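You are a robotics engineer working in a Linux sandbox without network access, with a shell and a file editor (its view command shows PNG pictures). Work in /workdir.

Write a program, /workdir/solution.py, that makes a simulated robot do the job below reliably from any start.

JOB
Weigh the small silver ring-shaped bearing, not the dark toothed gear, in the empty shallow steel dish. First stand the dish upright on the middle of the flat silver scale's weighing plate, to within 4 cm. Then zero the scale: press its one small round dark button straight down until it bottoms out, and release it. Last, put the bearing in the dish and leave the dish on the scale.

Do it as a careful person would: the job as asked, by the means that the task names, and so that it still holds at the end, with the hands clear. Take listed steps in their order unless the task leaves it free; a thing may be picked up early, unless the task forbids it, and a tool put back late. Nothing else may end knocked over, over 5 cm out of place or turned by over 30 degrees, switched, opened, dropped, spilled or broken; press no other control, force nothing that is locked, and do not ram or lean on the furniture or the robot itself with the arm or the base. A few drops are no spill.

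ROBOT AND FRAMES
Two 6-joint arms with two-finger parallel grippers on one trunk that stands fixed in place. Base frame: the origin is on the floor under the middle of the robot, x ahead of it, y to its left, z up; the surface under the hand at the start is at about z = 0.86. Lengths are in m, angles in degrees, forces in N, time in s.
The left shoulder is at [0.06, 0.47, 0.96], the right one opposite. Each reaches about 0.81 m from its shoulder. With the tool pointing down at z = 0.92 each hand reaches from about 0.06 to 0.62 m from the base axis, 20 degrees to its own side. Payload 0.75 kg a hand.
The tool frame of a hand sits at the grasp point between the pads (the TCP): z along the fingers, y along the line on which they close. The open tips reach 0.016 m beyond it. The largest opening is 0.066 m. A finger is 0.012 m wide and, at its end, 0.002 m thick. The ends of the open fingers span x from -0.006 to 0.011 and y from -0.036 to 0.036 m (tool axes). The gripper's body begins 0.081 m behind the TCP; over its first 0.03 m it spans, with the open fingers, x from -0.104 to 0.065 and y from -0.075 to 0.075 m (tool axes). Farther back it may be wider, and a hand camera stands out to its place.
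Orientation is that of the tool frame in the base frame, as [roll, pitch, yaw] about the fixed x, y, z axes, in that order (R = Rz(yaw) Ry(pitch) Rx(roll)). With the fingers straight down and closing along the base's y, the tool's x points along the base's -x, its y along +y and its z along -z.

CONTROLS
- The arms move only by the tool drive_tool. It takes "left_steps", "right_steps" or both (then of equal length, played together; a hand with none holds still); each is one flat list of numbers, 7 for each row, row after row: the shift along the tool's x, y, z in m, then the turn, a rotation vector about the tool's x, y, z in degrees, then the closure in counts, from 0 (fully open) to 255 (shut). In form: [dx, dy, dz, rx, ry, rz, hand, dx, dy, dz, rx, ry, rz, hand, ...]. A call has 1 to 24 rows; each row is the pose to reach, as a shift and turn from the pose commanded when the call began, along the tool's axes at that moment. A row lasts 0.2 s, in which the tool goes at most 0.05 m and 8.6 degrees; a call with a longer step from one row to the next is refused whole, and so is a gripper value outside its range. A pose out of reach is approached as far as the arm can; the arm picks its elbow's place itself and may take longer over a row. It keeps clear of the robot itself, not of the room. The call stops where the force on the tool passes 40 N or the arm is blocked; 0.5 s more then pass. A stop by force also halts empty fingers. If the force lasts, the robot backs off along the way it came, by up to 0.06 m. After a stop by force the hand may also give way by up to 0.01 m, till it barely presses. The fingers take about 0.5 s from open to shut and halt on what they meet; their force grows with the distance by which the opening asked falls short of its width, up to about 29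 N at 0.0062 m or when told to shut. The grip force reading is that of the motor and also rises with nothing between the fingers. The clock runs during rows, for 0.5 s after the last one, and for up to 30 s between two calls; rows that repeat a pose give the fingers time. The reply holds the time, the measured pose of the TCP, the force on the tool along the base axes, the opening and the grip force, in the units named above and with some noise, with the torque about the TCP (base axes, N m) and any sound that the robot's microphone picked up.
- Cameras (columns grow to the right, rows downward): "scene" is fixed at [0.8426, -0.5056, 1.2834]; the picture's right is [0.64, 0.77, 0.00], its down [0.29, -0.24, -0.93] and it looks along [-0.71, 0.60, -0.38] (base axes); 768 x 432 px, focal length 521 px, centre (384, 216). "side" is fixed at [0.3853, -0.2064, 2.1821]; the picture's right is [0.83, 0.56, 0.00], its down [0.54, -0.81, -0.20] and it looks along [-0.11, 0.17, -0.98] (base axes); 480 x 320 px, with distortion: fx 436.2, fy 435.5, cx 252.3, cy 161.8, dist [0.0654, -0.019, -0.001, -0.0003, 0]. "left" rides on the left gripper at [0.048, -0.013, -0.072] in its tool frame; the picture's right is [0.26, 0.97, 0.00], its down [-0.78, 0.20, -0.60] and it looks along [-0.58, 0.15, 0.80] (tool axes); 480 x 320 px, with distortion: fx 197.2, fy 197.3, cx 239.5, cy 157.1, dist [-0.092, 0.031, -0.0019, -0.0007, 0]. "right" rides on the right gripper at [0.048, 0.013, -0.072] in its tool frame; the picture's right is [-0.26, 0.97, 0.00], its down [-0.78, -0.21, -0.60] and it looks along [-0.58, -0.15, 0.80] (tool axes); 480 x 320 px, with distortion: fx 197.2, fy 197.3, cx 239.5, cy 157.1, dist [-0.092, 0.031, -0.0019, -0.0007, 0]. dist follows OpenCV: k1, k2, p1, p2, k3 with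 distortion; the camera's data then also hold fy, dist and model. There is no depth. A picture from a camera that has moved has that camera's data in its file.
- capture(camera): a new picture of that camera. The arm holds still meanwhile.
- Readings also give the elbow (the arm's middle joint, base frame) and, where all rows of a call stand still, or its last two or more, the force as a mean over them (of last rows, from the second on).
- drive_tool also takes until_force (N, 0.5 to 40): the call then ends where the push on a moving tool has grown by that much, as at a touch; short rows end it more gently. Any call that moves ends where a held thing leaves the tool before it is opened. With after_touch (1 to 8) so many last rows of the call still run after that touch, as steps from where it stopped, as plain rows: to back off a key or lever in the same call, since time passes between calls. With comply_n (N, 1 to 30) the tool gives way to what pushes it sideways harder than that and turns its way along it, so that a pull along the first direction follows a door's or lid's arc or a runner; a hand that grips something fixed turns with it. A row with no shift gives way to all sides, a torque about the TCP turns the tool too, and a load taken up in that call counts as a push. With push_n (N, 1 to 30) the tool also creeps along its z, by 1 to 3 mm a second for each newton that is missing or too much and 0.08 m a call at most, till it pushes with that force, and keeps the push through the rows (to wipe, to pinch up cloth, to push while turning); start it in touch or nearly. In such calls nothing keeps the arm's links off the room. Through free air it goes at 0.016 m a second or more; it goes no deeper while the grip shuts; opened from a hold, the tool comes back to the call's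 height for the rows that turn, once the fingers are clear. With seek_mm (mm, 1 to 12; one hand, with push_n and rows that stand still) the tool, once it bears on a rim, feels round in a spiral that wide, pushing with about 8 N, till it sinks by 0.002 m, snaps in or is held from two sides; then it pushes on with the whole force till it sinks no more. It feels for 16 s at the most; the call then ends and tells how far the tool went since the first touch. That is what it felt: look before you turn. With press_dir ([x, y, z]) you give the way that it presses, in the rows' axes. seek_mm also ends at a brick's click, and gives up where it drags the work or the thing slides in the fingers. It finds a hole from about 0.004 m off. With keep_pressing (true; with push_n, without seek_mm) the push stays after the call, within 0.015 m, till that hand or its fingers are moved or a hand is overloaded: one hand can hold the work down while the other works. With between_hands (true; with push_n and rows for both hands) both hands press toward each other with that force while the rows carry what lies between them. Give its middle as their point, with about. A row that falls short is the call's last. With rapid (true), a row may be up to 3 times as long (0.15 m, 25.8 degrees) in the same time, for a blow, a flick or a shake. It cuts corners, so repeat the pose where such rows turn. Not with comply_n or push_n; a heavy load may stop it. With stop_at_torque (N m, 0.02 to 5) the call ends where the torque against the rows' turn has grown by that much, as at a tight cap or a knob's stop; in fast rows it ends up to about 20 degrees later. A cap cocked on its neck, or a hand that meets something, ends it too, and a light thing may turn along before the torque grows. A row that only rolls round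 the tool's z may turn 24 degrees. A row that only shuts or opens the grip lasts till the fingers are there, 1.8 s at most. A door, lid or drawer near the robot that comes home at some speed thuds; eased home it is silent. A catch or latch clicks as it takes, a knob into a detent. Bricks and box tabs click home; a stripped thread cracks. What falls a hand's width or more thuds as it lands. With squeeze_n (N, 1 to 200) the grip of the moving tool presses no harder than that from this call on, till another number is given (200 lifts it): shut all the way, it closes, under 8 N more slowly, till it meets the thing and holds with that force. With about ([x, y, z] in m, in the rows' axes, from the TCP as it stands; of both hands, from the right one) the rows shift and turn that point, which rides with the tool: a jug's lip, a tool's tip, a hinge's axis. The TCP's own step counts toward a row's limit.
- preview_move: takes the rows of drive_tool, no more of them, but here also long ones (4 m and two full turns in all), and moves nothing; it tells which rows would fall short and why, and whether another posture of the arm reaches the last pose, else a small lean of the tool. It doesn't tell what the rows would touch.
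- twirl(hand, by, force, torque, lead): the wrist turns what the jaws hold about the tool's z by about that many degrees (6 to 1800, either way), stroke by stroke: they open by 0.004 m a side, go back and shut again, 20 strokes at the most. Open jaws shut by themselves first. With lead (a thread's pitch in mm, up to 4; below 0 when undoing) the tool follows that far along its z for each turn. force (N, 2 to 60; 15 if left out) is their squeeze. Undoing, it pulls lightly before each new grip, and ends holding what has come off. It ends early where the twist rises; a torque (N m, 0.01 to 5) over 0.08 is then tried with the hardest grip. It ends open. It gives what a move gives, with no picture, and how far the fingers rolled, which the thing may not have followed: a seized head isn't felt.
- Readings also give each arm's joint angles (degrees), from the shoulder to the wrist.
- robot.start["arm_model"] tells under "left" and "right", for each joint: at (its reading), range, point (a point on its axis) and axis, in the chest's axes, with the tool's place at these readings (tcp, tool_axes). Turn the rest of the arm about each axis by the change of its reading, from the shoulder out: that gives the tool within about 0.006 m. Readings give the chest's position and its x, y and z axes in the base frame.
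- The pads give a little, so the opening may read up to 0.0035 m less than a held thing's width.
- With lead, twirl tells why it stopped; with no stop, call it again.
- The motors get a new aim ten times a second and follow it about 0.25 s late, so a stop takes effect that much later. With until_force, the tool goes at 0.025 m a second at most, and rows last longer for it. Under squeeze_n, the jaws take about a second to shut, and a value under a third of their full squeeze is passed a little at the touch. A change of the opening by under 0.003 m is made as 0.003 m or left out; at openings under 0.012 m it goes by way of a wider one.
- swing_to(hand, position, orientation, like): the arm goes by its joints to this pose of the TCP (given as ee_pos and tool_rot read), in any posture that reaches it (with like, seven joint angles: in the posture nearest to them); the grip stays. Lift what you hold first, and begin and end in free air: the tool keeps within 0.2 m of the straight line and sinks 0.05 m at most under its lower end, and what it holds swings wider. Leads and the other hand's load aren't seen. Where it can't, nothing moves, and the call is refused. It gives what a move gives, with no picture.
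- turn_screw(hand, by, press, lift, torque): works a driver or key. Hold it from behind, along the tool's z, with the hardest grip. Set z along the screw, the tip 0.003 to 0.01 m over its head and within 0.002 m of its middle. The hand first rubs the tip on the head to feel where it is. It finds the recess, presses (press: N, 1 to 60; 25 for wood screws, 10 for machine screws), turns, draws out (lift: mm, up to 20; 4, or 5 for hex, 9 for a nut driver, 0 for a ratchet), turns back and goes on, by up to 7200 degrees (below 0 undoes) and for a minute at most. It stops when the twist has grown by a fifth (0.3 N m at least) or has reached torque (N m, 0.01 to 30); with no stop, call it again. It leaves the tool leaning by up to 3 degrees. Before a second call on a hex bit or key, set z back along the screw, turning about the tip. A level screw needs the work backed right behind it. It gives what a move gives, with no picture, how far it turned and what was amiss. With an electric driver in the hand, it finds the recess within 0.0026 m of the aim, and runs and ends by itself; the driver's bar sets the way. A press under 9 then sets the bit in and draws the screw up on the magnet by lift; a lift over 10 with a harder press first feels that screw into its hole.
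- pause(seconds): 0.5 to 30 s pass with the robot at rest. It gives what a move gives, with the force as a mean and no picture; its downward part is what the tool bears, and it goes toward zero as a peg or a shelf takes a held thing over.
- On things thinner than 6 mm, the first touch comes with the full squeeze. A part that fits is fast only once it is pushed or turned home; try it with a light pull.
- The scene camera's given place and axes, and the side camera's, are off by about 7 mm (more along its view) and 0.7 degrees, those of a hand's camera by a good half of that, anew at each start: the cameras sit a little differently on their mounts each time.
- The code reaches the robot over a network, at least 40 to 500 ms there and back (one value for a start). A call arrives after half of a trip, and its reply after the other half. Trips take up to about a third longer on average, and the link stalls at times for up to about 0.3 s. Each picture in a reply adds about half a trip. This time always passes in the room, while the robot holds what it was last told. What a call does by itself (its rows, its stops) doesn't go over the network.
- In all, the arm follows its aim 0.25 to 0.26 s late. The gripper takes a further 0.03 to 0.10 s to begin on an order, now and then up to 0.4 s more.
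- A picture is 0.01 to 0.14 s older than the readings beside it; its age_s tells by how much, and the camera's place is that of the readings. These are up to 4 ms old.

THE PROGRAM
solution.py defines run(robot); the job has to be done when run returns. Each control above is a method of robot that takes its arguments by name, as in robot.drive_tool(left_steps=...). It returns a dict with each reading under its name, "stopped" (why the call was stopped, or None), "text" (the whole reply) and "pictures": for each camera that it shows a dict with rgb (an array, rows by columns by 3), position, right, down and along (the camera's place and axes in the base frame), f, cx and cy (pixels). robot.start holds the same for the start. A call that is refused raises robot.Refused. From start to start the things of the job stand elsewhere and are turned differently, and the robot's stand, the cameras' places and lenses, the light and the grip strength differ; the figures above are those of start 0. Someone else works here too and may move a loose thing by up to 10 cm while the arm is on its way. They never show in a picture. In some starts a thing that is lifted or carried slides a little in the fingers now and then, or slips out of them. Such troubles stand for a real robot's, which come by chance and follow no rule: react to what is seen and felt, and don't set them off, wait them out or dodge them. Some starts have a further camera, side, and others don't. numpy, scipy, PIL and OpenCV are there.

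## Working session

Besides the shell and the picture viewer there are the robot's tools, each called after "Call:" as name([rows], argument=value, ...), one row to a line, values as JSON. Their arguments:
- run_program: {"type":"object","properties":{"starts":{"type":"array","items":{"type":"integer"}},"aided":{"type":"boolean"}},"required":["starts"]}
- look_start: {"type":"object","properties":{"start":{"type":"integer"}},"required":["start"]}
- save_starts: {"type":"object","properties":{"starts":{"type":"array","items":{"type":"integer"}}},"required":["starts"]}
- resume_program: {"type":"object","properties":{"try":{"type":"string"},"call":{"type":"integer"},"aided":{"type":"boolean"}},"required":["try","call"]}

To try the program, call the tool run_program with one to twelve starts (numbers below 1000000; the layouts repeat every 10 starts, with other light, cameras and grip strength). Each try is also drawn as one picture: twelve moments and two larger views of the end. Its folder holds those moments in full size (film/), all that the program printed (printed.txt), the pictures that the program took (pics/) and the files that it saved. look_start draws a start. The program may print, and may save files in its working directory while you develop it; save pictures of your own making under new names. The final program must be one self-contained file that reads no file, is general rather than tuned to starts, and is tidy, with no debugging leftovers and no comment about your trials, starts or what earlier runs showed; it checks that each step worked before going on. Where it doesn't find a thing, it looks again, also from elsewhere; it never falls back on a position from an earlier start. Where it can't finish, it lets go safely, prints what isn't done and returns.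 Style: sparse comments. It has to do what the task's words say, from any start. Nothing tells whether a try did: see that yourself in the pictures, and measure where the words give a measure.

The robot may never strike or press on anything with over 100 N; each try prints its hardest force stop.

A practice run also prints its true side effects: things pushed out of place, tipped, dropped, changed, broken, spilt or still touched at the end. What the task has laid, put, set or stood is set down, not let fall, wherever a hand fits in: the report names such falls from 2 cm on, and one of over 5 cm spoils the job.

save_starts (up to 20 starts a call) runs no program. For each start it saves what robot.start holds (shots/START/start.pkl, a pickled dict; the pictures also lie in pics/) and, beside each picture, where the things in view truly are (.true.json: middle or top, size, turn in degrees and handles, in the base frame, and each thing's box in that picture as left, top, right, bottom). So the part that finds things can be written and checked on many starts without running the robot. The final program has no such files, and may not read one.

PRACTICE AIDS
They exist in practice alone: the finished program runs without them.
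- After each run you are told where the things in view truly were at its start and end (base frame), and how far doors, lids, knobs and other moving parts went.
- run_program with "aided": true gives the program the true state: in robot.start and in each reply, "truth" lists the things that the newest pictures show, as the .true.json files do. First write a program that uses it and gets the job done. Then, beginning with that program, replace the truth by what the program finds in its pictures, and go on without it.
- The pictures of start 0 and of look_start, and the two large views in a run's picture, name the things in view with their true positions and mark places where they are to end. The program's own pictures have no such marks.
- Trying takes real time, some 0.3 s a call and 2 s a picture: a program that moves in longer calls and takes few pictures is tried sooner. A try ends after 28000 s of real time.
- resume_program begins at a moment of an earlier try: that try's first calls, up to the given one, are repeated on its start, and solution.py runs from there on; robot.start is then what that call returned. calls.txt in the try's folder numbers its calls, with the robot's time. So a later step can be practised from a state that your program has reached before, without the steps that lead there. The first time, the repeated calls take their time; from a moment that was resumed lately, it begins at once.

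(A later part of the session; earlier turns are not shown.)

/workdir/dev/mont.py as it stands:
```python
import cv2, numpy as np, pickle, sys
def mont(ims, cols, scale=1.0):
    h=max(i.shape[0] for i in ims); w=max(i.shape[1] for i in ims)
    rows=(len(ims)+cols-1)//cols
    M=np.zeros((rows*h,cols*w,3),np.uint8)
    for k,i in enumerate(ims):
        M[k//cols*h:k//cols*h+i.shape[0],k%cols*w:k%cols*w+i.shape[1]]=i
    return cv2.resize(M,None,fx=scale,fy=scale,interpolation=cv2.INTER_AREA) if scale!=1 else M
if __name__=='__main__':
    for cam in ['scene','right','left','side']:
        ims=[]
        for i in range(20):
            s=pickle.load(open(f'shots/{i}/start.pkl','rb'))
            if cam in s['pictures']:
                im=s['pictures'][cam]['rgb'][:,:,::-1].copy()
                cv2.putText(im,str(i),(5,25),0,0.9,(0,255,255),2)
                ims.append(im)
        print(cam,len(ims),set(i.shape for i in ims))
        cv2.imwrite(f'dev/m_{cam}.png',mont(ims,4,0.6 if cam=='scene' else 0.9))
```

View /workdir/runs/002_start0/film.png

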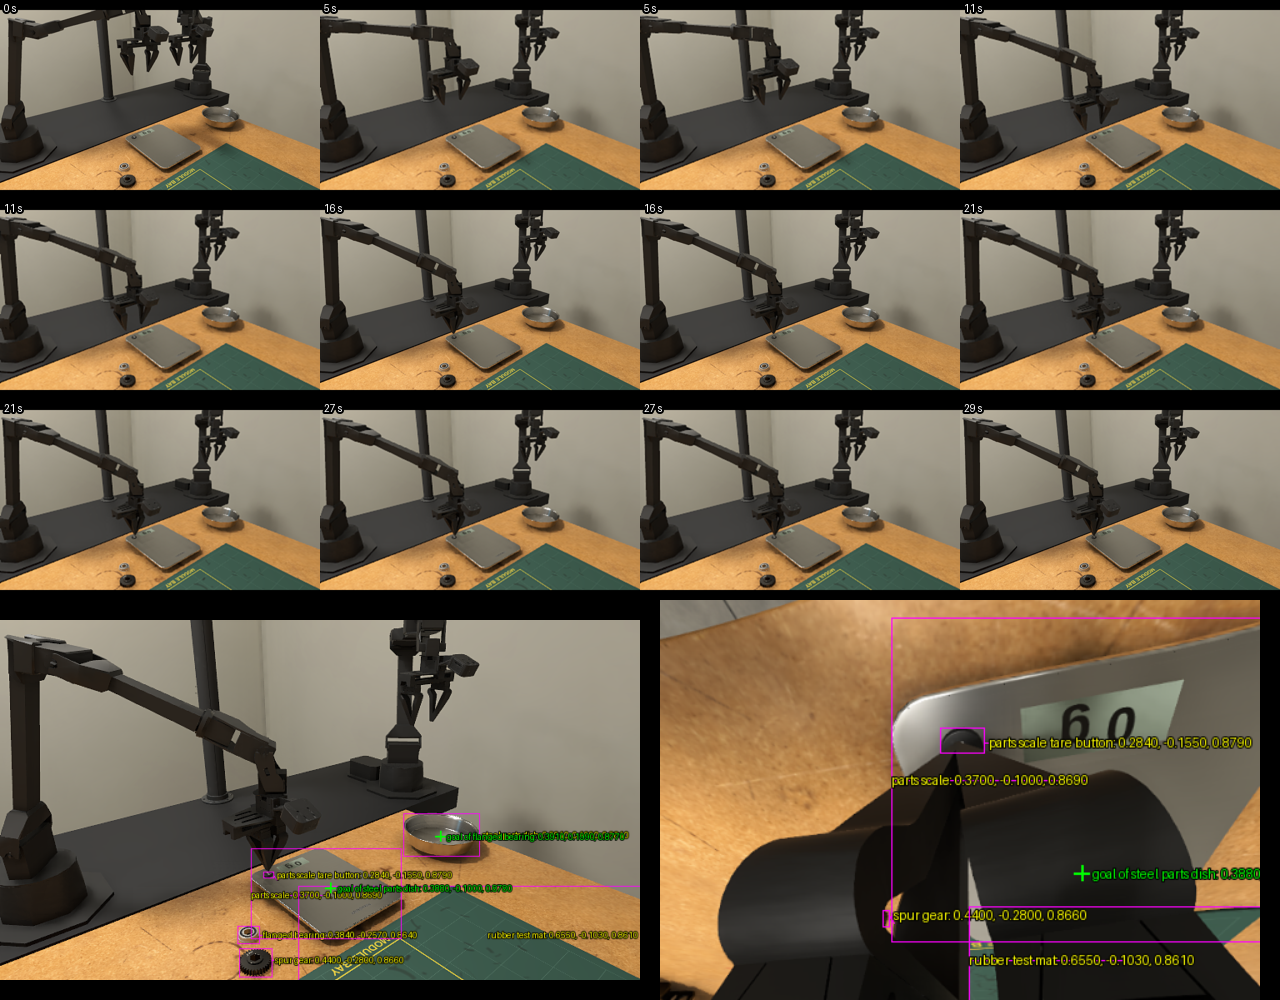

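```bash
cd /workdir && python3 -c "
import sys; sys.path.insert(0,'dev')
from mont import *
ims=[cv2.imread(f'runs/002_start0/pics/{n}_right.png') for n in ['006','010','015','019','021']]
s=cv2.imread('runs/002_start0/pics/022_scene.png')
ims.append(cv2.resize(s[230:390,230:470],None,fx=2,fy=2,interpolation=cv2.INTER_CUBIC))
cv2.imwrite('dev/v.png',mont(ims,3,1.3))
"
```

```text
(no output)
```

View /workdir/dev/v.png

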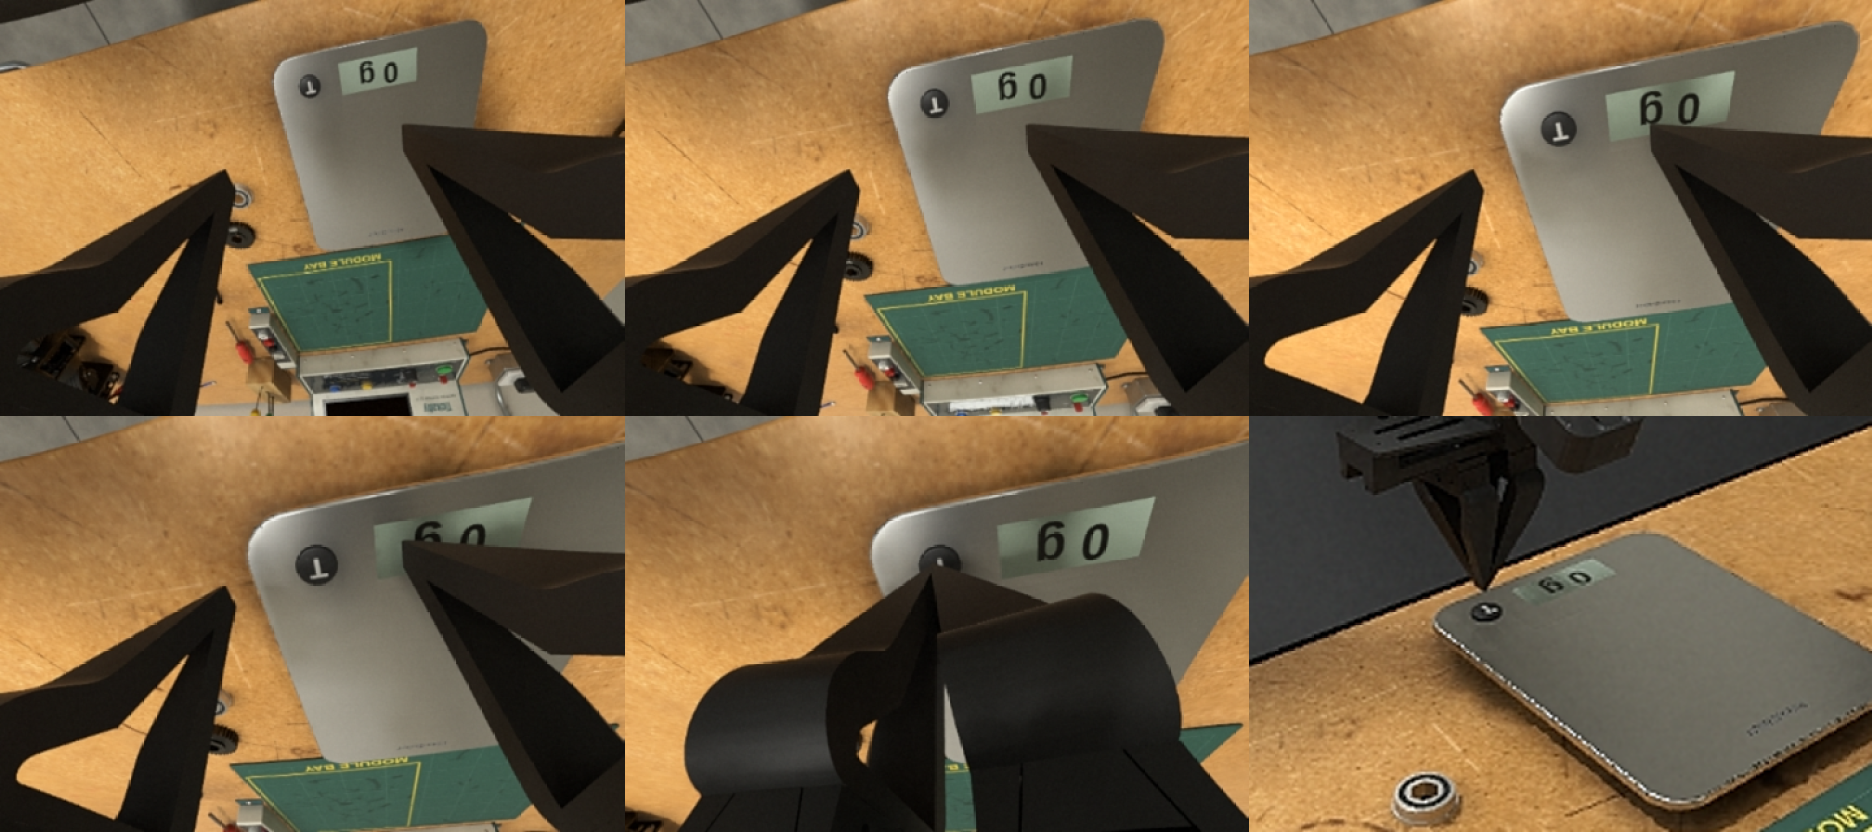

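```bash
cd /workdir && cat > dev/geo.py <<'E'
import numpy as np, cv2, json, pickle, glob
from scipy.spatial.transform import Rotation as Ro
np.set_printoptions(precision=4,suppress=True,linewidth=200)
class Cam:
    def __init__(s,p):
        s.rgb=p.get('rgb'); s.t=np.array(p['position'],float)
        M=np.array([p['right'],p['down'],p['along']],float).T
        u,_,vt=np.linalg.svd(M); s.R=u@vt
        s.K=np.array([[p['f'],0,p['cx']],[0,p.get('fy',p['f']),p['cy']],[0,0,1.]])
        s.D=np.array(p.get('dist',np.zeros(5)),float)
    def proj(s,P):
        P=np.asarray(P,float); q=(P.reshape(-1,3)-s.t)@s.R
        x=q[:,0]/q[:,2]; y=q[:,1]/q[:,2]; r=x*x+y*y; k1,k2,p1,p2,k3=s.D
        g=1+k1*r+k2*r*r+k3*r**3
        u=x*g+2*p1*x*y+p2*(r+2*x*x); v=y*g+p1*(r+2*y*y)+2*p2*x*y
        return np.stack([u*s.K[0,0]+s.K[0,2],v*s.K[1,1]+s.K[1,2]],-1).reshape(P.shape[:-1]+(2,))
    def ray(s,uv):
        uv=np.asarray(uv,float)
        n=cv2.undistortPointsIter(uv.reshape(-1,1,2),s.K,s.D,None,None,(3,30,1e-9)).reshape(-1,2)
        return (np.c_[n,np.ones(len(n))]@s.R.T).reshape(uv.shape[:-1]+(3,))
    def onz(s,uv,z):
        r=s.ray(uv); return s.t+r*((z-s.t[2])/r[...,2])[...,None]
def truth(i,cam):
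    return {t['name']:t for t in json.load(open(f'shots/{i}/pics/000_{cam}.true.json'))['things']}
def start(i): return pickle.load(open(f'shots/{i}/start.pkl','rb'))
E
python3 - <<'E'
import sys; sys.path.insert(0,'dev')
from geo import *
for i in range(20):
    s=start(i); out=[]
    for c in ['scene','side','right','left']:
        T=truth(i,c); C=Cam(s['pictures'][c]); o=c+':'
        for n in ['parts scale tare button','flanged bearing']:
            if n in T and 'box' in T[n]:
                b=T[n]['box']; uv=np.array([b[0]+b[2],b[1]+b[3]])/2
                e=C.onz(uv,T[n]['centre'][2])-T[n]['centre']
                o+=' (%4.0f %4.0f)'%tuple(e[:2]*1000)
            else: o+='            '
        out.append(o)
    print('%2d'%i,*out)
E
```

```text
 0 scene: (   4   -1) (   0    0) side: (  -7    7) (  -6    7) right: (  -7   -5) ( -14   -9) left: (   7   -6) (   8    0)
 1 scene: (   9   10) (  13   12) side: (  -4    2) (  -2    1) right: ( -13   -8) ( -11  -12) left: ( -22   -8)            
 2 scene: (  12  -10) (  13  -11) side: (   0   13) (  -0   15) right:             (   2  -10) left:                        
 3 scene: (  14   14) (  14   15) side: ( -13  -16) ( -12  -17) right: (   4    2) (   4    1) left: ( -10   10) ( -20   27)
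 4 scene: (  -8   -7) ( -10  -11) side: (   6    4) (   7    6) right: ( -13    4) ( -22    7) left: (   0  -33)            
 5 scene: (   0   11) (  -2    9) side: (  -1    2) (  -6    0) right: (   6  -29) (   6  -26) left: (  27   37) (  29   63)
 6 scene: (  -4    1) (   1    0) side: (   3    1) (   1    1) right: (  -6  -10) (   0  -15) left: (  -4    9)            
 7 scene: (  13   18) (  11   21) side: (   3    5) (   3    4) right: (  -4    5) (   1    6) left: ( -13    7)            
 8 scene: (  28    1) (  29    1) side: (   7   -7) (   8   -8) right: (   2    1) (  -1    1) left: (  13  -13) (  14   -4)
 9 scene: (   4   13) (   2   19) side: (  -3   -2) (  -4   -3) right: (  19   -7) (  22   -8) left: (   1  -17)            
10 scene: (  -7    2) (  -5    4) side: (   1   -4) (   1   -5) right: (   1   -4) (  -7   -6) left: (  11   -2) (  16   13)
11 scene: (  10   -9) (  10  -12) side: (   9   -5) (   9   -6) right: (   0   -6) (   3   -9) left: ( -20   -8)            
12 scene: ( -14   -5) ( -17   -8) side: (  -2    3) (  -2    3) right: (  -3   -3) (  -1   -0) left:                        
13 scene: ( -22   -4) ( -19    0) side: ( -16    5) ( -16    4) right: (   7    2) (   7    1) left: ( -11    8)            
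14 scene: (   4   15) (   4   12) side: (  -3   -0) (  -2   -0) right: ( -19   -2) ( -30    7) left: (  -5  -33)            
15 scene: (   3   -4) (   4   -3) side: (  11  -11) (  12  -12) right: (   6  -22) (   6  -21) left: (  29   24) (  38   37)
16 scene: (   4  -14) (   3   -9) side: (   5   -3) (   5   -2) right: (  -4  -11) (   1  -17) left:                        
17 scene: (  -3  -20) (  -0  -22) side: (  -4   -7) (  -3   -5) right: (  -1    0) (   4    5) left: ( -11   13)            
18 scene: (  17   -1) (  17    0) side: (  10    2) (   8    2) right: (   9    4) (   8    7) left: (  15   -1)            
19 scene: ( -15  -18) ( -16  -16) side: (  -3   -5) (  -1   -5) right: (  15   -3) (  19   -4) left: (   2  -23)            
```

```bash
cd /workdir && python3 - <<'E'
import sys; sys.path.insert(0,'dev')
from geo import *; from mont import mont
ims=[]
for i in [13,8,3,6]:
    s=start(i); b=truth(i,'scene')['steel parts dish']['box']; im=s['pictures']['scene']['rgb'][:,:,::-1]
    cx,cy=(b[0]+b[2])//2,(b[1]+b[3])//2
    c=cv2.getRectSubPix(np.ascontiguousarray(im),(180,120),(cx,cy)); ims.append(cv2.resize(c,None,fx=4,fy=4,interpolation=cv2.INTER_CUBIC))
    print(i,s['pictures']['scene']['position'],b)
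A=mont(ims,2); ims=[]
for i,cam in [(0,'scene'),(16,'scene'),(10,'scene'),(12,'right'),(15,'right'),(13,'right')]:
    s=start(i); b=truth(i,cam)['flanged bearing']['box']; im=s['pictures'][cam]['rgb'][:,:,::-1]
    c=cv2.getRectSubPix(np.ascontiguousarray(im),(40,40),((b[0]+b[2])//2,(b[1]+b[3])//2)); ims.append(cv2.resize(c,None,fx=6,fy=6,interpolation=cv2.INTER_CUBIC))
cv2.imwrite('dev/v.png',np.vstack([A,mont(ims,6)]))
E
```

```text
13 [0.9755 0.234  1.1524] [404, 337, 548, 420]
8 [0.913  0.4043 1.194 ] [419, 349, 567, 432]
3 [0.4619 0.6136 1.3262] [220, 318, 358, 423]
6 [ 1.0554 -0.1142  1.1877] [539, 300, 669, 368]
```

View /workdir/dev/v.png

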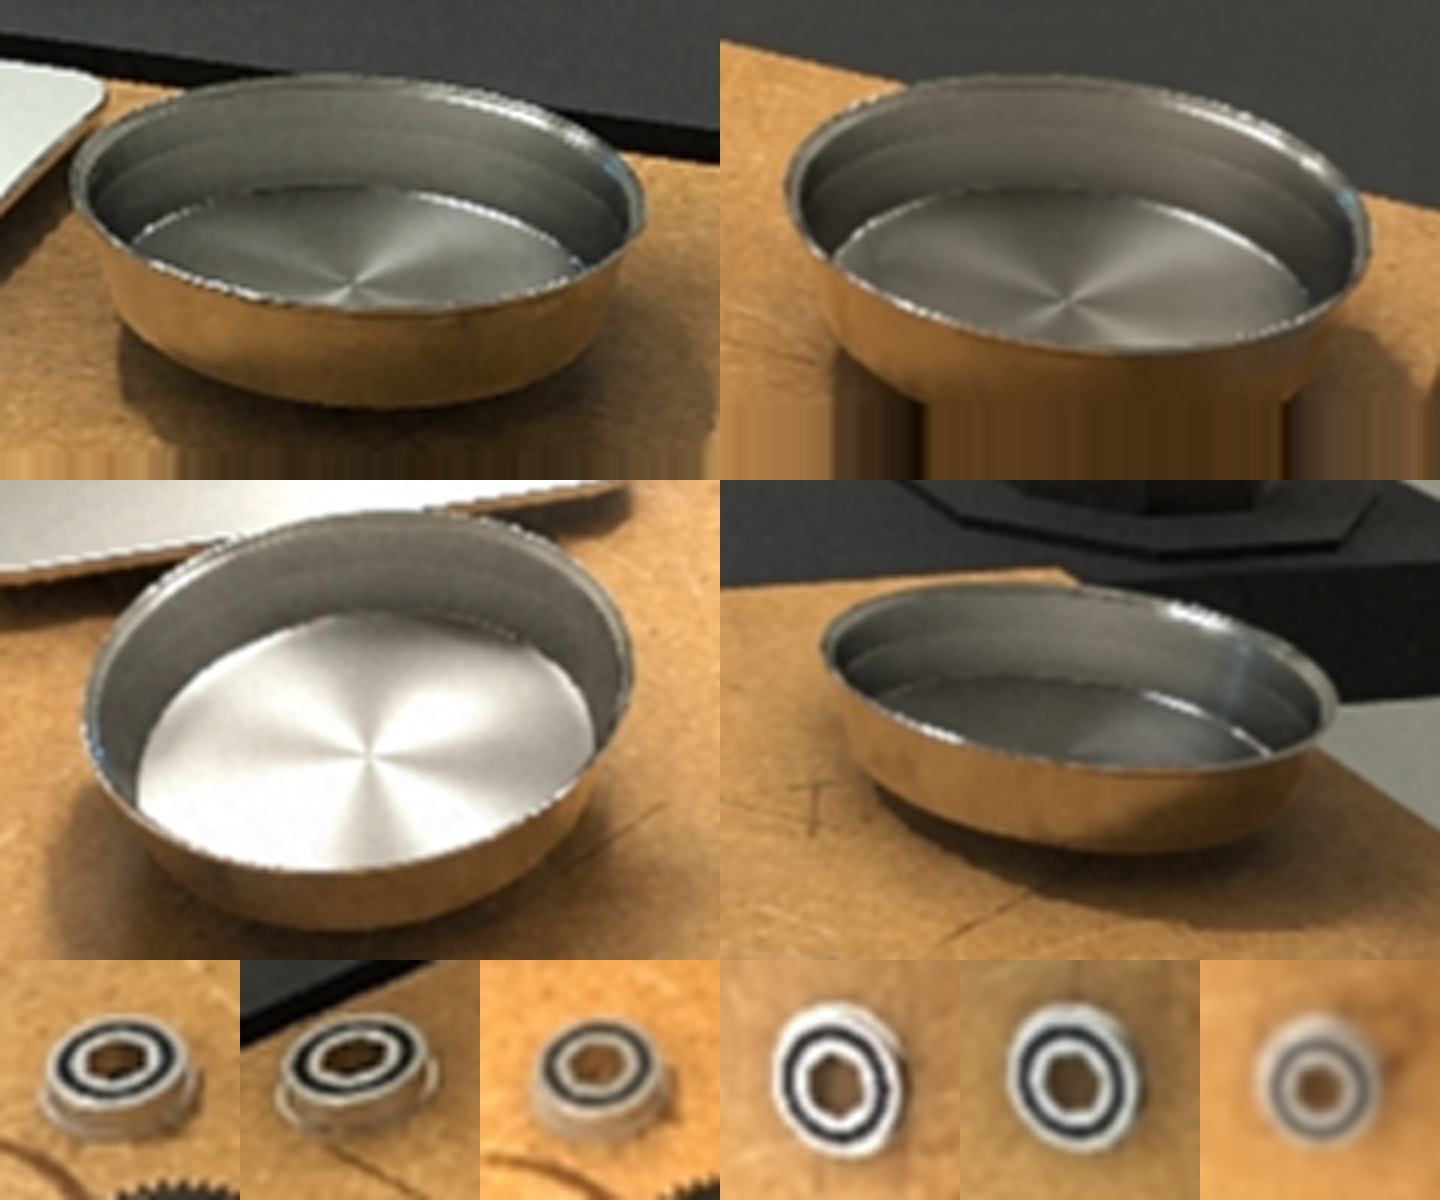

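```bash
cd /workdir && cat > solution.py <<'E'
import numpy as np, pickle, time
from scipy.spatial.transform import Rotation as Ro
np.set_printoptions(precision=4,suppress=True,linewidth=200)
LOG=[]
def down(yaw=0,pitch=0,roll=0):
    return Ro.from_euler('xyz',[roll,pitch,yaw],degrees=True).as_matrix()@np.diag([-1.,1,-1])
def counts(w): return float(np.clip(255*(1-w/0.066),0,255))
class Arm:
    def __init__(s,robot,h):
        s.r=robot; s.h=h; s.grip=0; s.take(robot.start)
    def take(s,o):
        s.o=o; s.p=np.array(o[s.h+'_ee_pos']); s.R=Ro.from_euler('xyz',o[s.h+'_tool_rot'],degrees=True).as_matrix()
        s.f=np.array(o[s.h+'_wrist_force']); s.w=o[s.h+'_grip_width']
    def move(s,p,R=None,v=0.03,hold=0,tag='',**kw):
        R=s.R if R is None else R
        d=s.R.T@(np.array(p)-s.p); w=Ro.from_matrix(s.R.T@R).as_rotvec(degrees=True)
        n=int(min(24-hold,max(1,np.ceil(np.linalg.norm(d)/v),np.ceil(np.linalg.norm(w)/7))))
        rows=[]
        for k in list(range(1,n+1))+[n]*hold:
            rows+=list(d*k/n)+list(w*k/n)+[s.grip]
        o=s.r.drive_tool(**{s.h+'_steps':[float(x) for x in rows]},**kw)
        s.take(o); LOG.append((tag,s.h,o))
        extra=[l for l in o['text'].split('\n') if not l.startswith(('left','right','chest','time'))]
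        print(tag,s.h[0],'t',o['time'],'p',s.p,'err',((s.p-p)*1000).round(1),Ro.from_matrix(s.R@R.T).as_rotvec(degrees=True).round(1),'f',s.f,'w',s.w,o[s.h+'_grasp_force'],o['stopped'],extra)
        return o
    def go(s,p,R=None,n=2,**kw):
        R=s.R if R is None else R
        for k in range(n): s.move(p,R,hold=2,**kw)
    def cap(s,tag,cam=None):
        o=s.r.capture(camera=cam or s.h); o=dict(o); o['arm']=s.o; LOG.append(('cap:'+tag,cam or s.h,o)); return o
def run(robot):
    try: job(robot)
    finally: pickle.dump(LOG,open('log.pkl','wb'))
def job(robot):
    T={t['name']:t for t in robot.start['truth']}
    L=Arm(robot,'left'); R=Arm(robot,'right')
    b=np.array(T['parts scale tare button']['centre']); pan=np.array(T['parts scale pan']['top'])
    R.go([0.27,-0.3,1.08],down(),n=1,tag='park'); R.cap('survey')
    L.go([0.29,0.18,1.08],down(),n=1,tag='survey'); o=L.cap('survey')
    T.update({t['name']:t for t in o['truth']})
    d=np.array(T['steel parts dish']['centre'])
    az=np.arctan2(0.47-pan[1],0.06-pan[0]); u=np.array([np.cos(az),np.sin(az),0]); yaw=np.degrees(az)-90
    Rg=down(yaw,0,-12)
    L.go([d[0]-0.04,d[1],1.0],down(yaw),tag='over'); o=L.cap('dishover')
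    T.update({t['name']:t for t in o['truth']})
    d=np.array(T['steel parts dish']['centre'])
    g=d+0.068*u; g[2]=0.892
    L.go(g-0.06*Rg[:,2],Rg,tag='pre'); L.cap('dishpre')
    L.grip=counts(0.045)
    L.go(g,Rg,v=0.015,tag='in'); L.cap('dishin')
    L.grip=255; L.move(L.p,hold=4,tag='shut'); L.cap('dishshut')
    p0=L.p.copy()
    L.go(p0+[0,0,0.04],Rg,v=0.01,tag='lift'); L.cap('dishlift'); L.cap('dishlift','scene')
    tgt=pan+0.068*u; tgt[2]=p0[2]+0.04
    L.go(tgt,Rg,v=0.02,tag='carry'); L.cap('dishcarry'); L.cap('dishcarry','scene')
    for k in range(8):
        L.move(L.p+[0,0,-0.005],Rg,hold=2,tag='lower')
        if L.p[2]<p0[2]+0.018: break
    L.cap('dishset'); L.cap('dishset','scene')
    L.grip=counts(0.04); L.move(L.p,hold=4,tag='open')
    L.go(L.p-0.08*Rg[:,2],Rg,v=0.015,n=1,tag='out'); L.cap('dishout')
    L.grip=0
    L.go([0.27,0.25,1.08],down(),n=1,tag='park')
    for dz in [0.14,0.08,0.045]:
        R.go(b+[0,0,dz],down(),tag='btn%g'%dz); R.cap('btn%g'%dz)
    R.grip=255; R.move(R.p,hold=3,tag='shut'); R.cap('btnshut')
    R.move(R.p+[0,0,-0.05],v=0.004,until_force=6,tag='touch'); R.cap('btntouch'); R.cap('btntouch','scene')
    R.move(R.p,hold=8,push_n=10,tag='push'); R.cap('btnpush')
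    R.move(R.p+[0,0,0.08],down(),tag='up'); R.grip=0; R.move(R.p,hold=3,tag='open'); R.cap('btnafter')
    be=np.array(T['flanged bearing']['centre'])
    for dz in [0.14,0.08,0.045]:
        R.go(be+[0,0,dz],down(),tag='brg%g'%dz); o=R.cap('brg%g'%dz)
        T.update({t['name']:t for t in o['truth']}); be=np.array(T['flanged bearing']['centre'])
    R.grip=counts(0.052)
    R.move(R.p+[0,0,-0.05],v=0.004,until_force=6,tag='touch'); R.cap('brgtouch')
    R.move(R.p+[0,0,0.003],hold=2,tag='ease')
    R.grip=255; R.move(R.p,hold=4,tag='shut'); R.cap('brgshut')
    p0=R.p.copy()
    R.go(p0+[0,0,0.08],down(),n=1,tag='lift'); R.cap('brglift')
    R.go([pan[0],pan[1],p0[2]+0.08],down(),tag='carry'); R.cap('brgcarry')
    R.move(R.p+[0,0,-0.08],v=0.004,until_force=6,tag='touch'); R.cap('brgset')
    R.grip=counts(0.045); R.move(R.p,hold=4,tag='open')
    R.go(R.p+[0,0,0.08],down(),n=1,tag='out'); R.grip=0;R.cap('brgout')
    R.go(b+[0,0.03,0.14],down(),n=1,tag='final'); R.cap('final')
E
```

```text
(no output)
```

Call:
run_program(starts=[0], aided=true)

```text
start 0: the program ran to its end; ended at 95 s after 82 calls; force stops 0; side effects: none; picture: runs/003_start0/film.png
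truly, at the start (base frame, m): steel parts dish middle [0.391, 0.199, 0.881], turned -58.0 degrees; parts scale pan top [0.388, -0.1, 0.878], turned -90.0 degrees; parts scale tare button middle [0.284, -0.155, 0.879], slid to -0.0 (shut 0.0, open 0.002); flanged bearing middle [0.384, -0.257, 0.864], turned -32.0 degrees; parts scale middle [0.37, -0.1, 0.869], turned -90.0 degrees; spur gear middle [0.44, -0.28, 0.866], turned -90.0 degrees; gear drawer middle [0.455, -0.06, 0.71], slid to 0.0 (shut 0.0, open 0.4)
truly, at the end (base frame, m): steel parts dish middle [0.384, -0.108, 0.899], turned -64.0 degrees; parts scale pan top [0.388, -0.1, 0.878], turned -90.0 degrees; parts scale tare button middle [0.284, -0.155, 0.879], slid to -0.0 (shut 0.0, open 0.002); flanged bearing middle [0.391, -0.098, 0.896], turned -32.0 degrees; parts scale middle [0.37, -0.1, 0.869], turned -90.0 degrees; spur gear middle [0.44, -0.28, 0.866], turned -90.0 degrees; rubber test mat middle [0.655, -0.103, 0.861], turned -90.0 degrees
truly, parts that move: parts scale tare button slides from 0 (shut) to 2 (open) mm: -0 at the start, -0 to 2 on the way, -0 at the end; gear drawer slides from 0 (shut) to 400 (open) mm: 0 at the start, 0 to 0 on the way, 0 at the end
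[0.5 0.1 0.1] f [-0.3  0.4 -8. ] w 0.066 0.0 None []
brg0.14 r t 67.6 p [ 0.3843 -0.2571  1.0054] err [ 0.3 -0.1  1.4] [ 0.3 -0.1  0.2] f [-0.5 -0.1 -6.8] w 0.066 0.1 None []
brg0.08 r t 69.4 p [ 0.3853 -0.2562  0.9565] err [ 1.3  0.8 12.5] [ 1.1 -1.4 -0.4] f [1.8 0.7 6.5] w 0.066 0.0 None []
brg0.08 r t 70.6 p [ 0.3853 -0.257   0.9439] err [ 1.3  0.  -0.1] [-0.2  0.  -0.2] f [-0.4 -2.   3.7] w 0.066 0.0 None []
brg0.045 r t 72.4 p [ 0.3838 -0.257   0.9096] err [-0.2  0.   0.6] [-0.1 -0.   0.2] f [1.1 0.2 7.1] w 0.066 0.0 None []
brg0.045 r t 73.6 p [ 0.3836 -0.2569  0.9086] err [-0.4  0.1 -0.4] [ 0.  -0.1  0.1] f [1.1 1.2 6.4] w 0.066 0.1 None []
touch r t 76.6 p [ 0.383  -0.2566  0.8771] err [-0.6  0.3 18.5] [0.1 0.2 0.1] f [-5.1 -3.4 -1.7] w 0.052 0.1 stopped in row 11 (right hand): the force on the tool changed by as much as was asked; the commanded pose now lies on the row's line, as far along as the tool got ["stopped in row 11 (right hand): the force on the tool changed by as much as was asked; the commanded pose now lies on the row's line, as far along as the tool got"]
ease r t 78.0 p [ 0.3803 -0.2582  0.8774] err [-2.7 -1.6 -2.7] [-0.5  0.9  0.1] f [-5.8 -3.6 -4.5] w 0.052 0.1 None []
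shut r t 79.8 p [ 0.3807 -0.258   0.8777] err [0.4 0.2 0.3] [ 0.  -0.1 -0. ] f [-2.4 -0.9  0. ] w 0.0273 28.7 None []
lift r t 81.7 p [ 0.3808 -0.2582  0.9493] err [ 0.1 -0.2 -8.4] [-0.6  1.1 -0.3] f [ 1.4 -0.2 -9.4] w 0.0273 29.5 None []
carry r t 84.1 p [ 0.3884 -0.1003  0.9724] err [ 0.4 -0.3 14.7] [ 0.6 -1.3  0.2] f [-12.1 -16.2  -5. ] w 0.0273 29.4 None []
carry r t 85.3 p [ 0.388  -0.0985  0.9617] err [0.  1.5 4. ] [ 0.4 -0.6  0.2] f [1.8 2.8 5.9] w 0.0273 28.6 None []
touch r t 89.1 p [ 0.3874 -0.0988  0.9102] err [-0.6 -0.3 28.5] [-0.2  0.2 -0.2] f [-7.1 -9.2 -4.1] w 0.0273 28.8 stopped in row 15 (right hand): the force on the tool changed by as much as was asked; the commanded pose now lies on the row's line, as far along as the tool got ["stopped in row 15 (right hand): the force on the tool changed by as much as was asked; the commanded pose now lies on the row's line, as far along as the tool got"]
open r t 91.2 p [ 0.3868 -0.1001  0.911 ] err [-0.6 -1.3  0.8] [-0.3  0.2 -0. ] f [-7.8 -9.5 -3.3] w 0.0452 0.1 None []
out r t 92.8 p [ 0.3878 -0.0996  0.9754] err [  1.    0.5 -15.6] [-1.4  1.  -0.1] f [-0.3  0.  -7.9] w 0.0452 0.0 None []
final r t 94.8 p [ 0.2853 -0.1255  1.0254] err [ 1.3 -0.5  6.4] [ 0.2 -0.4 -0.2] f [10.2 14.   4.6] w 0.066 0.1 None []
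```

```bash
cd /workdir && cut -c1-150 runs/003_start0/printed.txt | head -42; cat > dev/showlog.py <<'E'
import sys; sys.path.insert(0,'dev')
from geo import *; from mont import mont
L=pickle.load(open(sys.argv[1]+'/log.pkl','rb'))
pat=sys.argv[2].split(',')
ims=[]
for tag,c,o in L:
    if tag.startswith('cap:') and any(p in tag for p in pat):
        im=o['pictures'][c]['rgb'][:,:,::-1].copy()
        if c=='scene': im=im[112:432,200:680].copy()
        cv2.putText(im,tag[4:],(5,310),0,0.6,(0,255,255),1); ims.append(im)
cv2.imwrite('dev/v.png',mont(ims,4,float(sys.argv[3]) if len(sys.argv)>3 else 1))
E
python3 dev/showlog.py runs/003_start0 survey,dish
```

```text
park r t 2.4 p [ 0.2709 -0.3003  1.0775] err [ 0.9 -0.3 -2.5] [-0.1  0.9  0. ] f [8.5 8.7 6.7] w 0.066 0.0 None []
survey l t 4.2 p [0.2913 0.1769 1.0733] err [ 1.3 -3.1 -6.7] [0.9 0.9 0.1] f [ 10.3 -15.6   6.3] w 0.066 0.0 None []
over l t 6.4 p [0.3501 0.2004 1.0142] err [-0.9  1.4 14.2] [-1.7 -1.4 -0.4] f [ 1.3 -2.3  6.6] w 0.066 0.1 None []
over l t 7.7 p [0.3513 0.1999 0.9987] err [ 0.3  0.9 -1.3] [-0.1  0.1  0.3] f [-2.3  2.4  3.9] w 0.066 0.1 None []
pre l t 9.5 p [0.3504 0.2673 0.9415] err [-0.5 -1.5 -9.2] [ 1.1  1.5 -0.2] f [ 13.  -10.1   0.1] w 0.066 0.2 None []
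pre l t 10.7 p [0.3509 0.269  0.9504] err [ 0.   0.2 -0.3] [-0.1  0.   0.2] f [13.8 -9.   0.9] w 0.066 0.1 None []
in l t 12.7 p [0.3599 0.2584 0.9038] err [ 2.8  0.5 11.8] [-1.1 -1.7  0.4] f [ 1.6 -0.3  6.7] w 0.045 0.0 None []
in l t 13.9 p [0.3566 0.2578 0.8904] err [-0.5 -0.1 -1.6] [ 0.2  0.  -0.1] f [-3.   2.8  3.2] w 0.045 0.0 None []
shut l t 15.9 p [0.3568 0.2576 0.8904] err [ 0.2 -0.2  0. ] [-0.1  0.2  0.7] f [-2.7  3.5  3.7] w 0.0057 29.5 None []
lift l t 18.2 p [0.3522 0.2611 0.9121] err [ -4.6   3.5 -18.3] [ 1.7  2.6 -0.5] f [  1.3   0.1 -12.8] w 0.0039 28.7 None []
lift l t 19.6 p [0.3557 0.2587 0.9293] err [-1.1  1.1 -1.1] [ 0.2  0.2 -0.5] f [  2.1  -0.8 -11.8] w 0.0039 29.3 None []
carry l t 24.0 p [ 0.3586 -0.0405  0.9486] err [ 4.5  0.6 18.2] [-0.7 -1.8 -0.2] f [-14.9  28.3  -8.6] w 0.0039 29.5 None []
carry l t 25.2 p [ 0.3564 -0.0425  0.9355] err [ 2.3 -1.4  5.1] [-0.2 -0.7  0.5] f [1.  0.9 2.2] w 0.0039 29.0 None []
lower l t 26.8 p [ 0.3539 -0.0443  0.9272] err [-2.5 -1.8 -3.3] [-0.1  0.3  0.1] f [-9.3 16.7 -4.3] w 0.0039 29.1 None []
lower l t 28.1 p [ 0.3552 -0.0444  0.9257] err [ 1.3 -0.1  3.5] [-0.  -0.1 -0.1] f [ 2.4 -3.7  3.7] w 0.0039 28.9 None []
lower l t 29.3 p [ 0.3554 -0.0448  0.9236] err [ 0.2 -0.4  2.9] [-0.1 -0.2 -0.1] f [ 1.6 -2.6  5.5] w 0.0039 28.9 None []
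lower l t 30.5 p [ 0.3559 -0.0453  0.9196] err [ 0.5 -0.5  1. ] [-0.3 -0.3 -0. ] f [ 2.8 -4.7  7.7] w 0.0039 28.8 None []
lower l t 31.7 p [ 0.3557 -0.0451  0.9171] err [-0.2  0.2  2.5] [-0.3  0.2  0.2] f [-3.8  8.   4.8] w 0.0042 28.7 None []
lower l t 33.0 p [ 0.3562 -0.0454  0.9144] err [ 0.5 -0.3  2.3] [-0.2 -0.3  0.2] f [1.  2.5 7.2] w 0.0044 28.4 None []
lower l t 34.2 p [ 0.3566 -0.045   0.9097] err [0.4 0.4 0.3] [ 0.1 -0.2  0.1] f [ 1.1 -1.3  9.3] w 0.0047 29.4 None []
lower l t 35.4 p [ 0.3571 -0.0458  0.9093] err [ 0.5 -0.8  4.6] [-0.3 -0.1 -0. ] f [ 1.3 -3.1 15.5] w 0.0047 29.1 None []
open l t 38.0 p [ 0.3573 -0.0458  0.9098] err [0.2 0.  0.5] [-0.   0.1  0. ] f [-6.2  9.5 -2.4] w 0.0398 0.1 None []
out l t 40.3 p [ 0.3479 -0.0294  0.9472] err [ -1.1   2.  -40.9] [ 2.9  1.6 -0.2] f [ 1.7 -0.7 -8.3] w 0.0398 0.0 None []
park l t 43.7 p [0.2704 0.2496 1.0893] err [ 0.4 -0.4  9.3] [-2.  -0.1  0.1] f [  8.4 -10.7   4.4] w 0.0658 0.1 None []
btn0.14 r t 45.9 p [ 0.283  -0.1569  1.0258] err [-1.  -1.9  6.8] [ 0.5 -1.   0.1] f [ -6.7 -11.3  -5. ] w 0.066 0.1 None []
btn0.14 r t 47.1 p [ 0.2829 -0.1545  1.0189] err [-1.1  0.5 -0.1] [ 0.  -0.1  0.1] f [-6.6 -7.2 -0.9] w 0.066 0.0 None []
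btn0.08 r t 48.8 p [ 0.285  -0.1519  0.9627] err [1.  3.1 3.7] [ 0.2 -0.2 -0.1] f [0.4 1.2 7.3] w 0.066 0.1 None []
btn0.08 r t 50.0 p [ 0.2847 -0.1551  0.9562] err [ 0.7 -0.1 -2.8] [-0.1  0.  -0.3] f [0.6 2.5 3.9] w 0.066 0.1 None []
btn0.045 r t 51.6 p [ 0.2846 -0.1552  0.9259] err [ 0.6 -0.2  1.9] [ 0.1 -0.1  0.1] f [0.2 1.9 6.4] w 0.066 0.0 None []
btn0.045 r t 52.9 p [ 0.2844 -0.1553  0.9243] err [ 0.4 -0.3  0.3] [ 0.1 -0.2  0.1] f [0.4 0.4 6.4] w 0.066 0.0 None []
shut r t 54.9 p [ 0.2835 -0.1554  0.922 ] err [-0.9 -0.1 -2.3] [-0.   0.5  0. ] f [1.6 1.9 4.5] w 0.0 22.4 None []
touch r t 57.6 p [ 0.2836 -0.1553  0.8966] err [ 0.1  0.1 24.6] [ 0.1 -0.1  0.1] f [-4.  -4.7 -1.3] w 0.0 22.4 stopped in row 10 (right hand): the for
push r t 60.4 p [ 0.2837 -0.1554  0.8959] err [ 0.1 -0.1 -0.7] [ 0.3 -0.2 -0. ] f [-2.4 -2.  12.6] w 0.0 22.7 None []
up r t 61.8 p [ 0.283  -0.1572  0.9555] err [ -0.7  -1.8 -20.4] [-1.8  1.6 -0.2] f [ 0.5  1.3 -7.3] w 0.0 22.9 None []
open r t 64.1 p [ 0.2831 -0.1576  0.957 ] err [ 0.1 -0.4  1.5] [-0.2  0.   0. ] f [ 3.1  3.3 -5.1] w 0.066 0.1 None []
brg0.14 r t 66.3 p [ 0.3834 -0.2564  1.0051] err [-0.6  0.6  1.1] [0.5 0.1 0.1] f [-0.3  0.4 -8. ] w 0.066 0.0 None []
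brg0.14 r t 67.6 p [ 0.3843 -0.2571  1.0054] err [ 0.3 -0.1  1.4] [ 0.3 -0.1  0.2] f [-0.5 -0.1 -6.8] w 0.066 0.1 None []
brg0.08 r t 69.4 p [ 0.3853 -0.2562  0.9565] err [ 1.3  0.8 12.5] [ 1.1 -1.4 -0.4] f [1.8 0.7 6.5] w 0.066 0.0 None []
brg0.08 r t 70.6 p [ 0.3853 -0.257   0.9439] err [ 1.3  0.  -0.1] [-0.2  0.  -0.2] f [-0.4 -2.   3.7] w 0.066 0.0 None []
brg0.045 r t 72.4 p [ 0.3838 -0.257   0.9096] err [-0.2  0.   0.6] [-0.1 -0.   0.2] f [1.1 0.2 7.1] w 0.066 0.0 None []
brg0.045 r t 73.6 p [ 0.3836 -0.2569  0.9086] err [-0.4  0.1 -0.4] [ 0.  -0.1  0.1] f [1.1 1.2 6.4] w 0.066 0.1 None []
touch r t 76.6 p [ 0.383  -0.2566  0.8771] err [-0.6  0.3 18.5] [0.1 0.2 0.1] f [-5.1 -3.4 -1.7] w 0.052 0.1 stopped in row 11 (right hand): the force
```

View /workdir/dev/v.png

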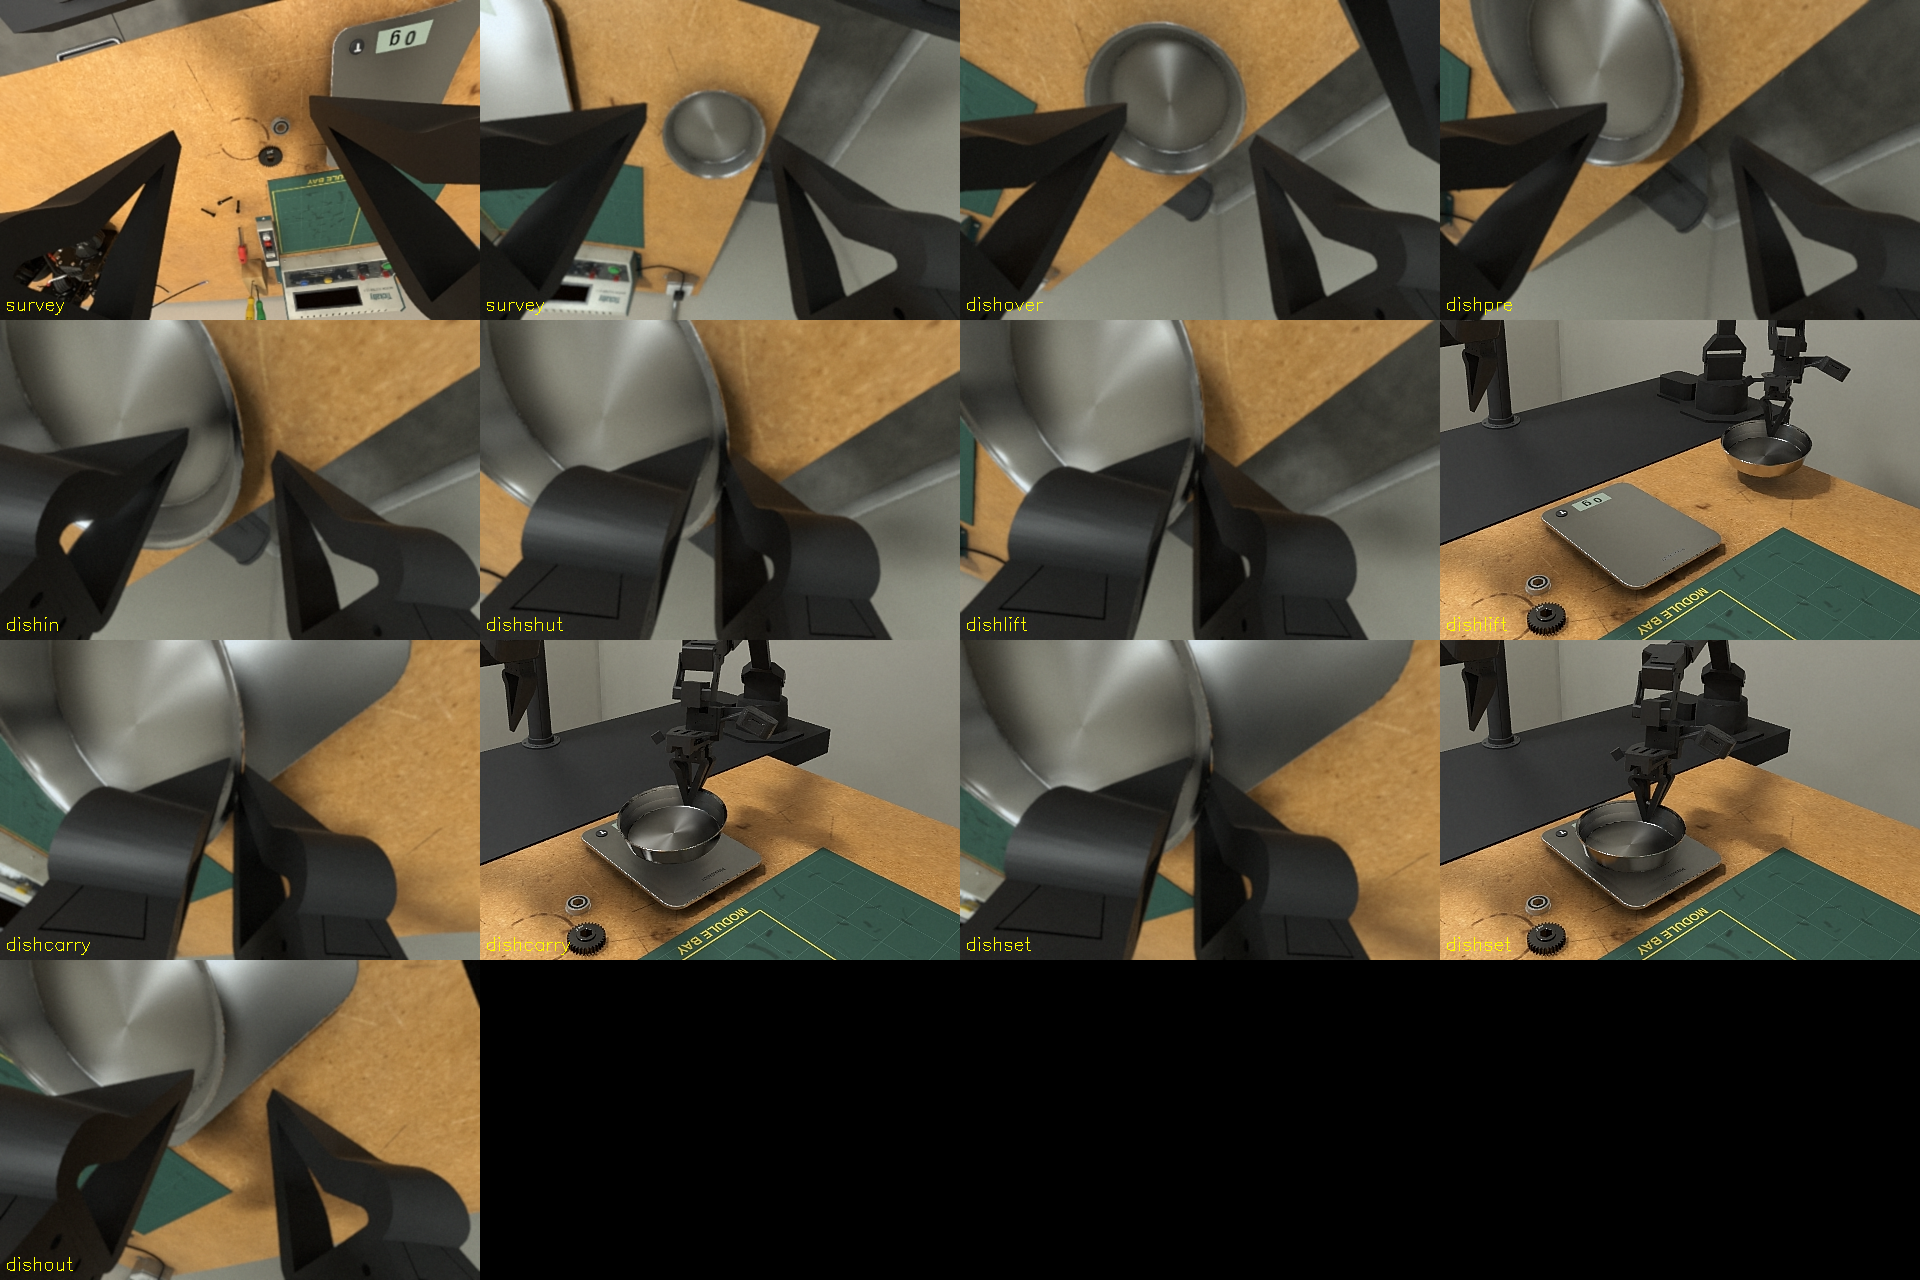

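```bash
cd /workdir && python3 dev/showlog.py runs/003_start0 btn,brg,final
```

```text
(no output)
```

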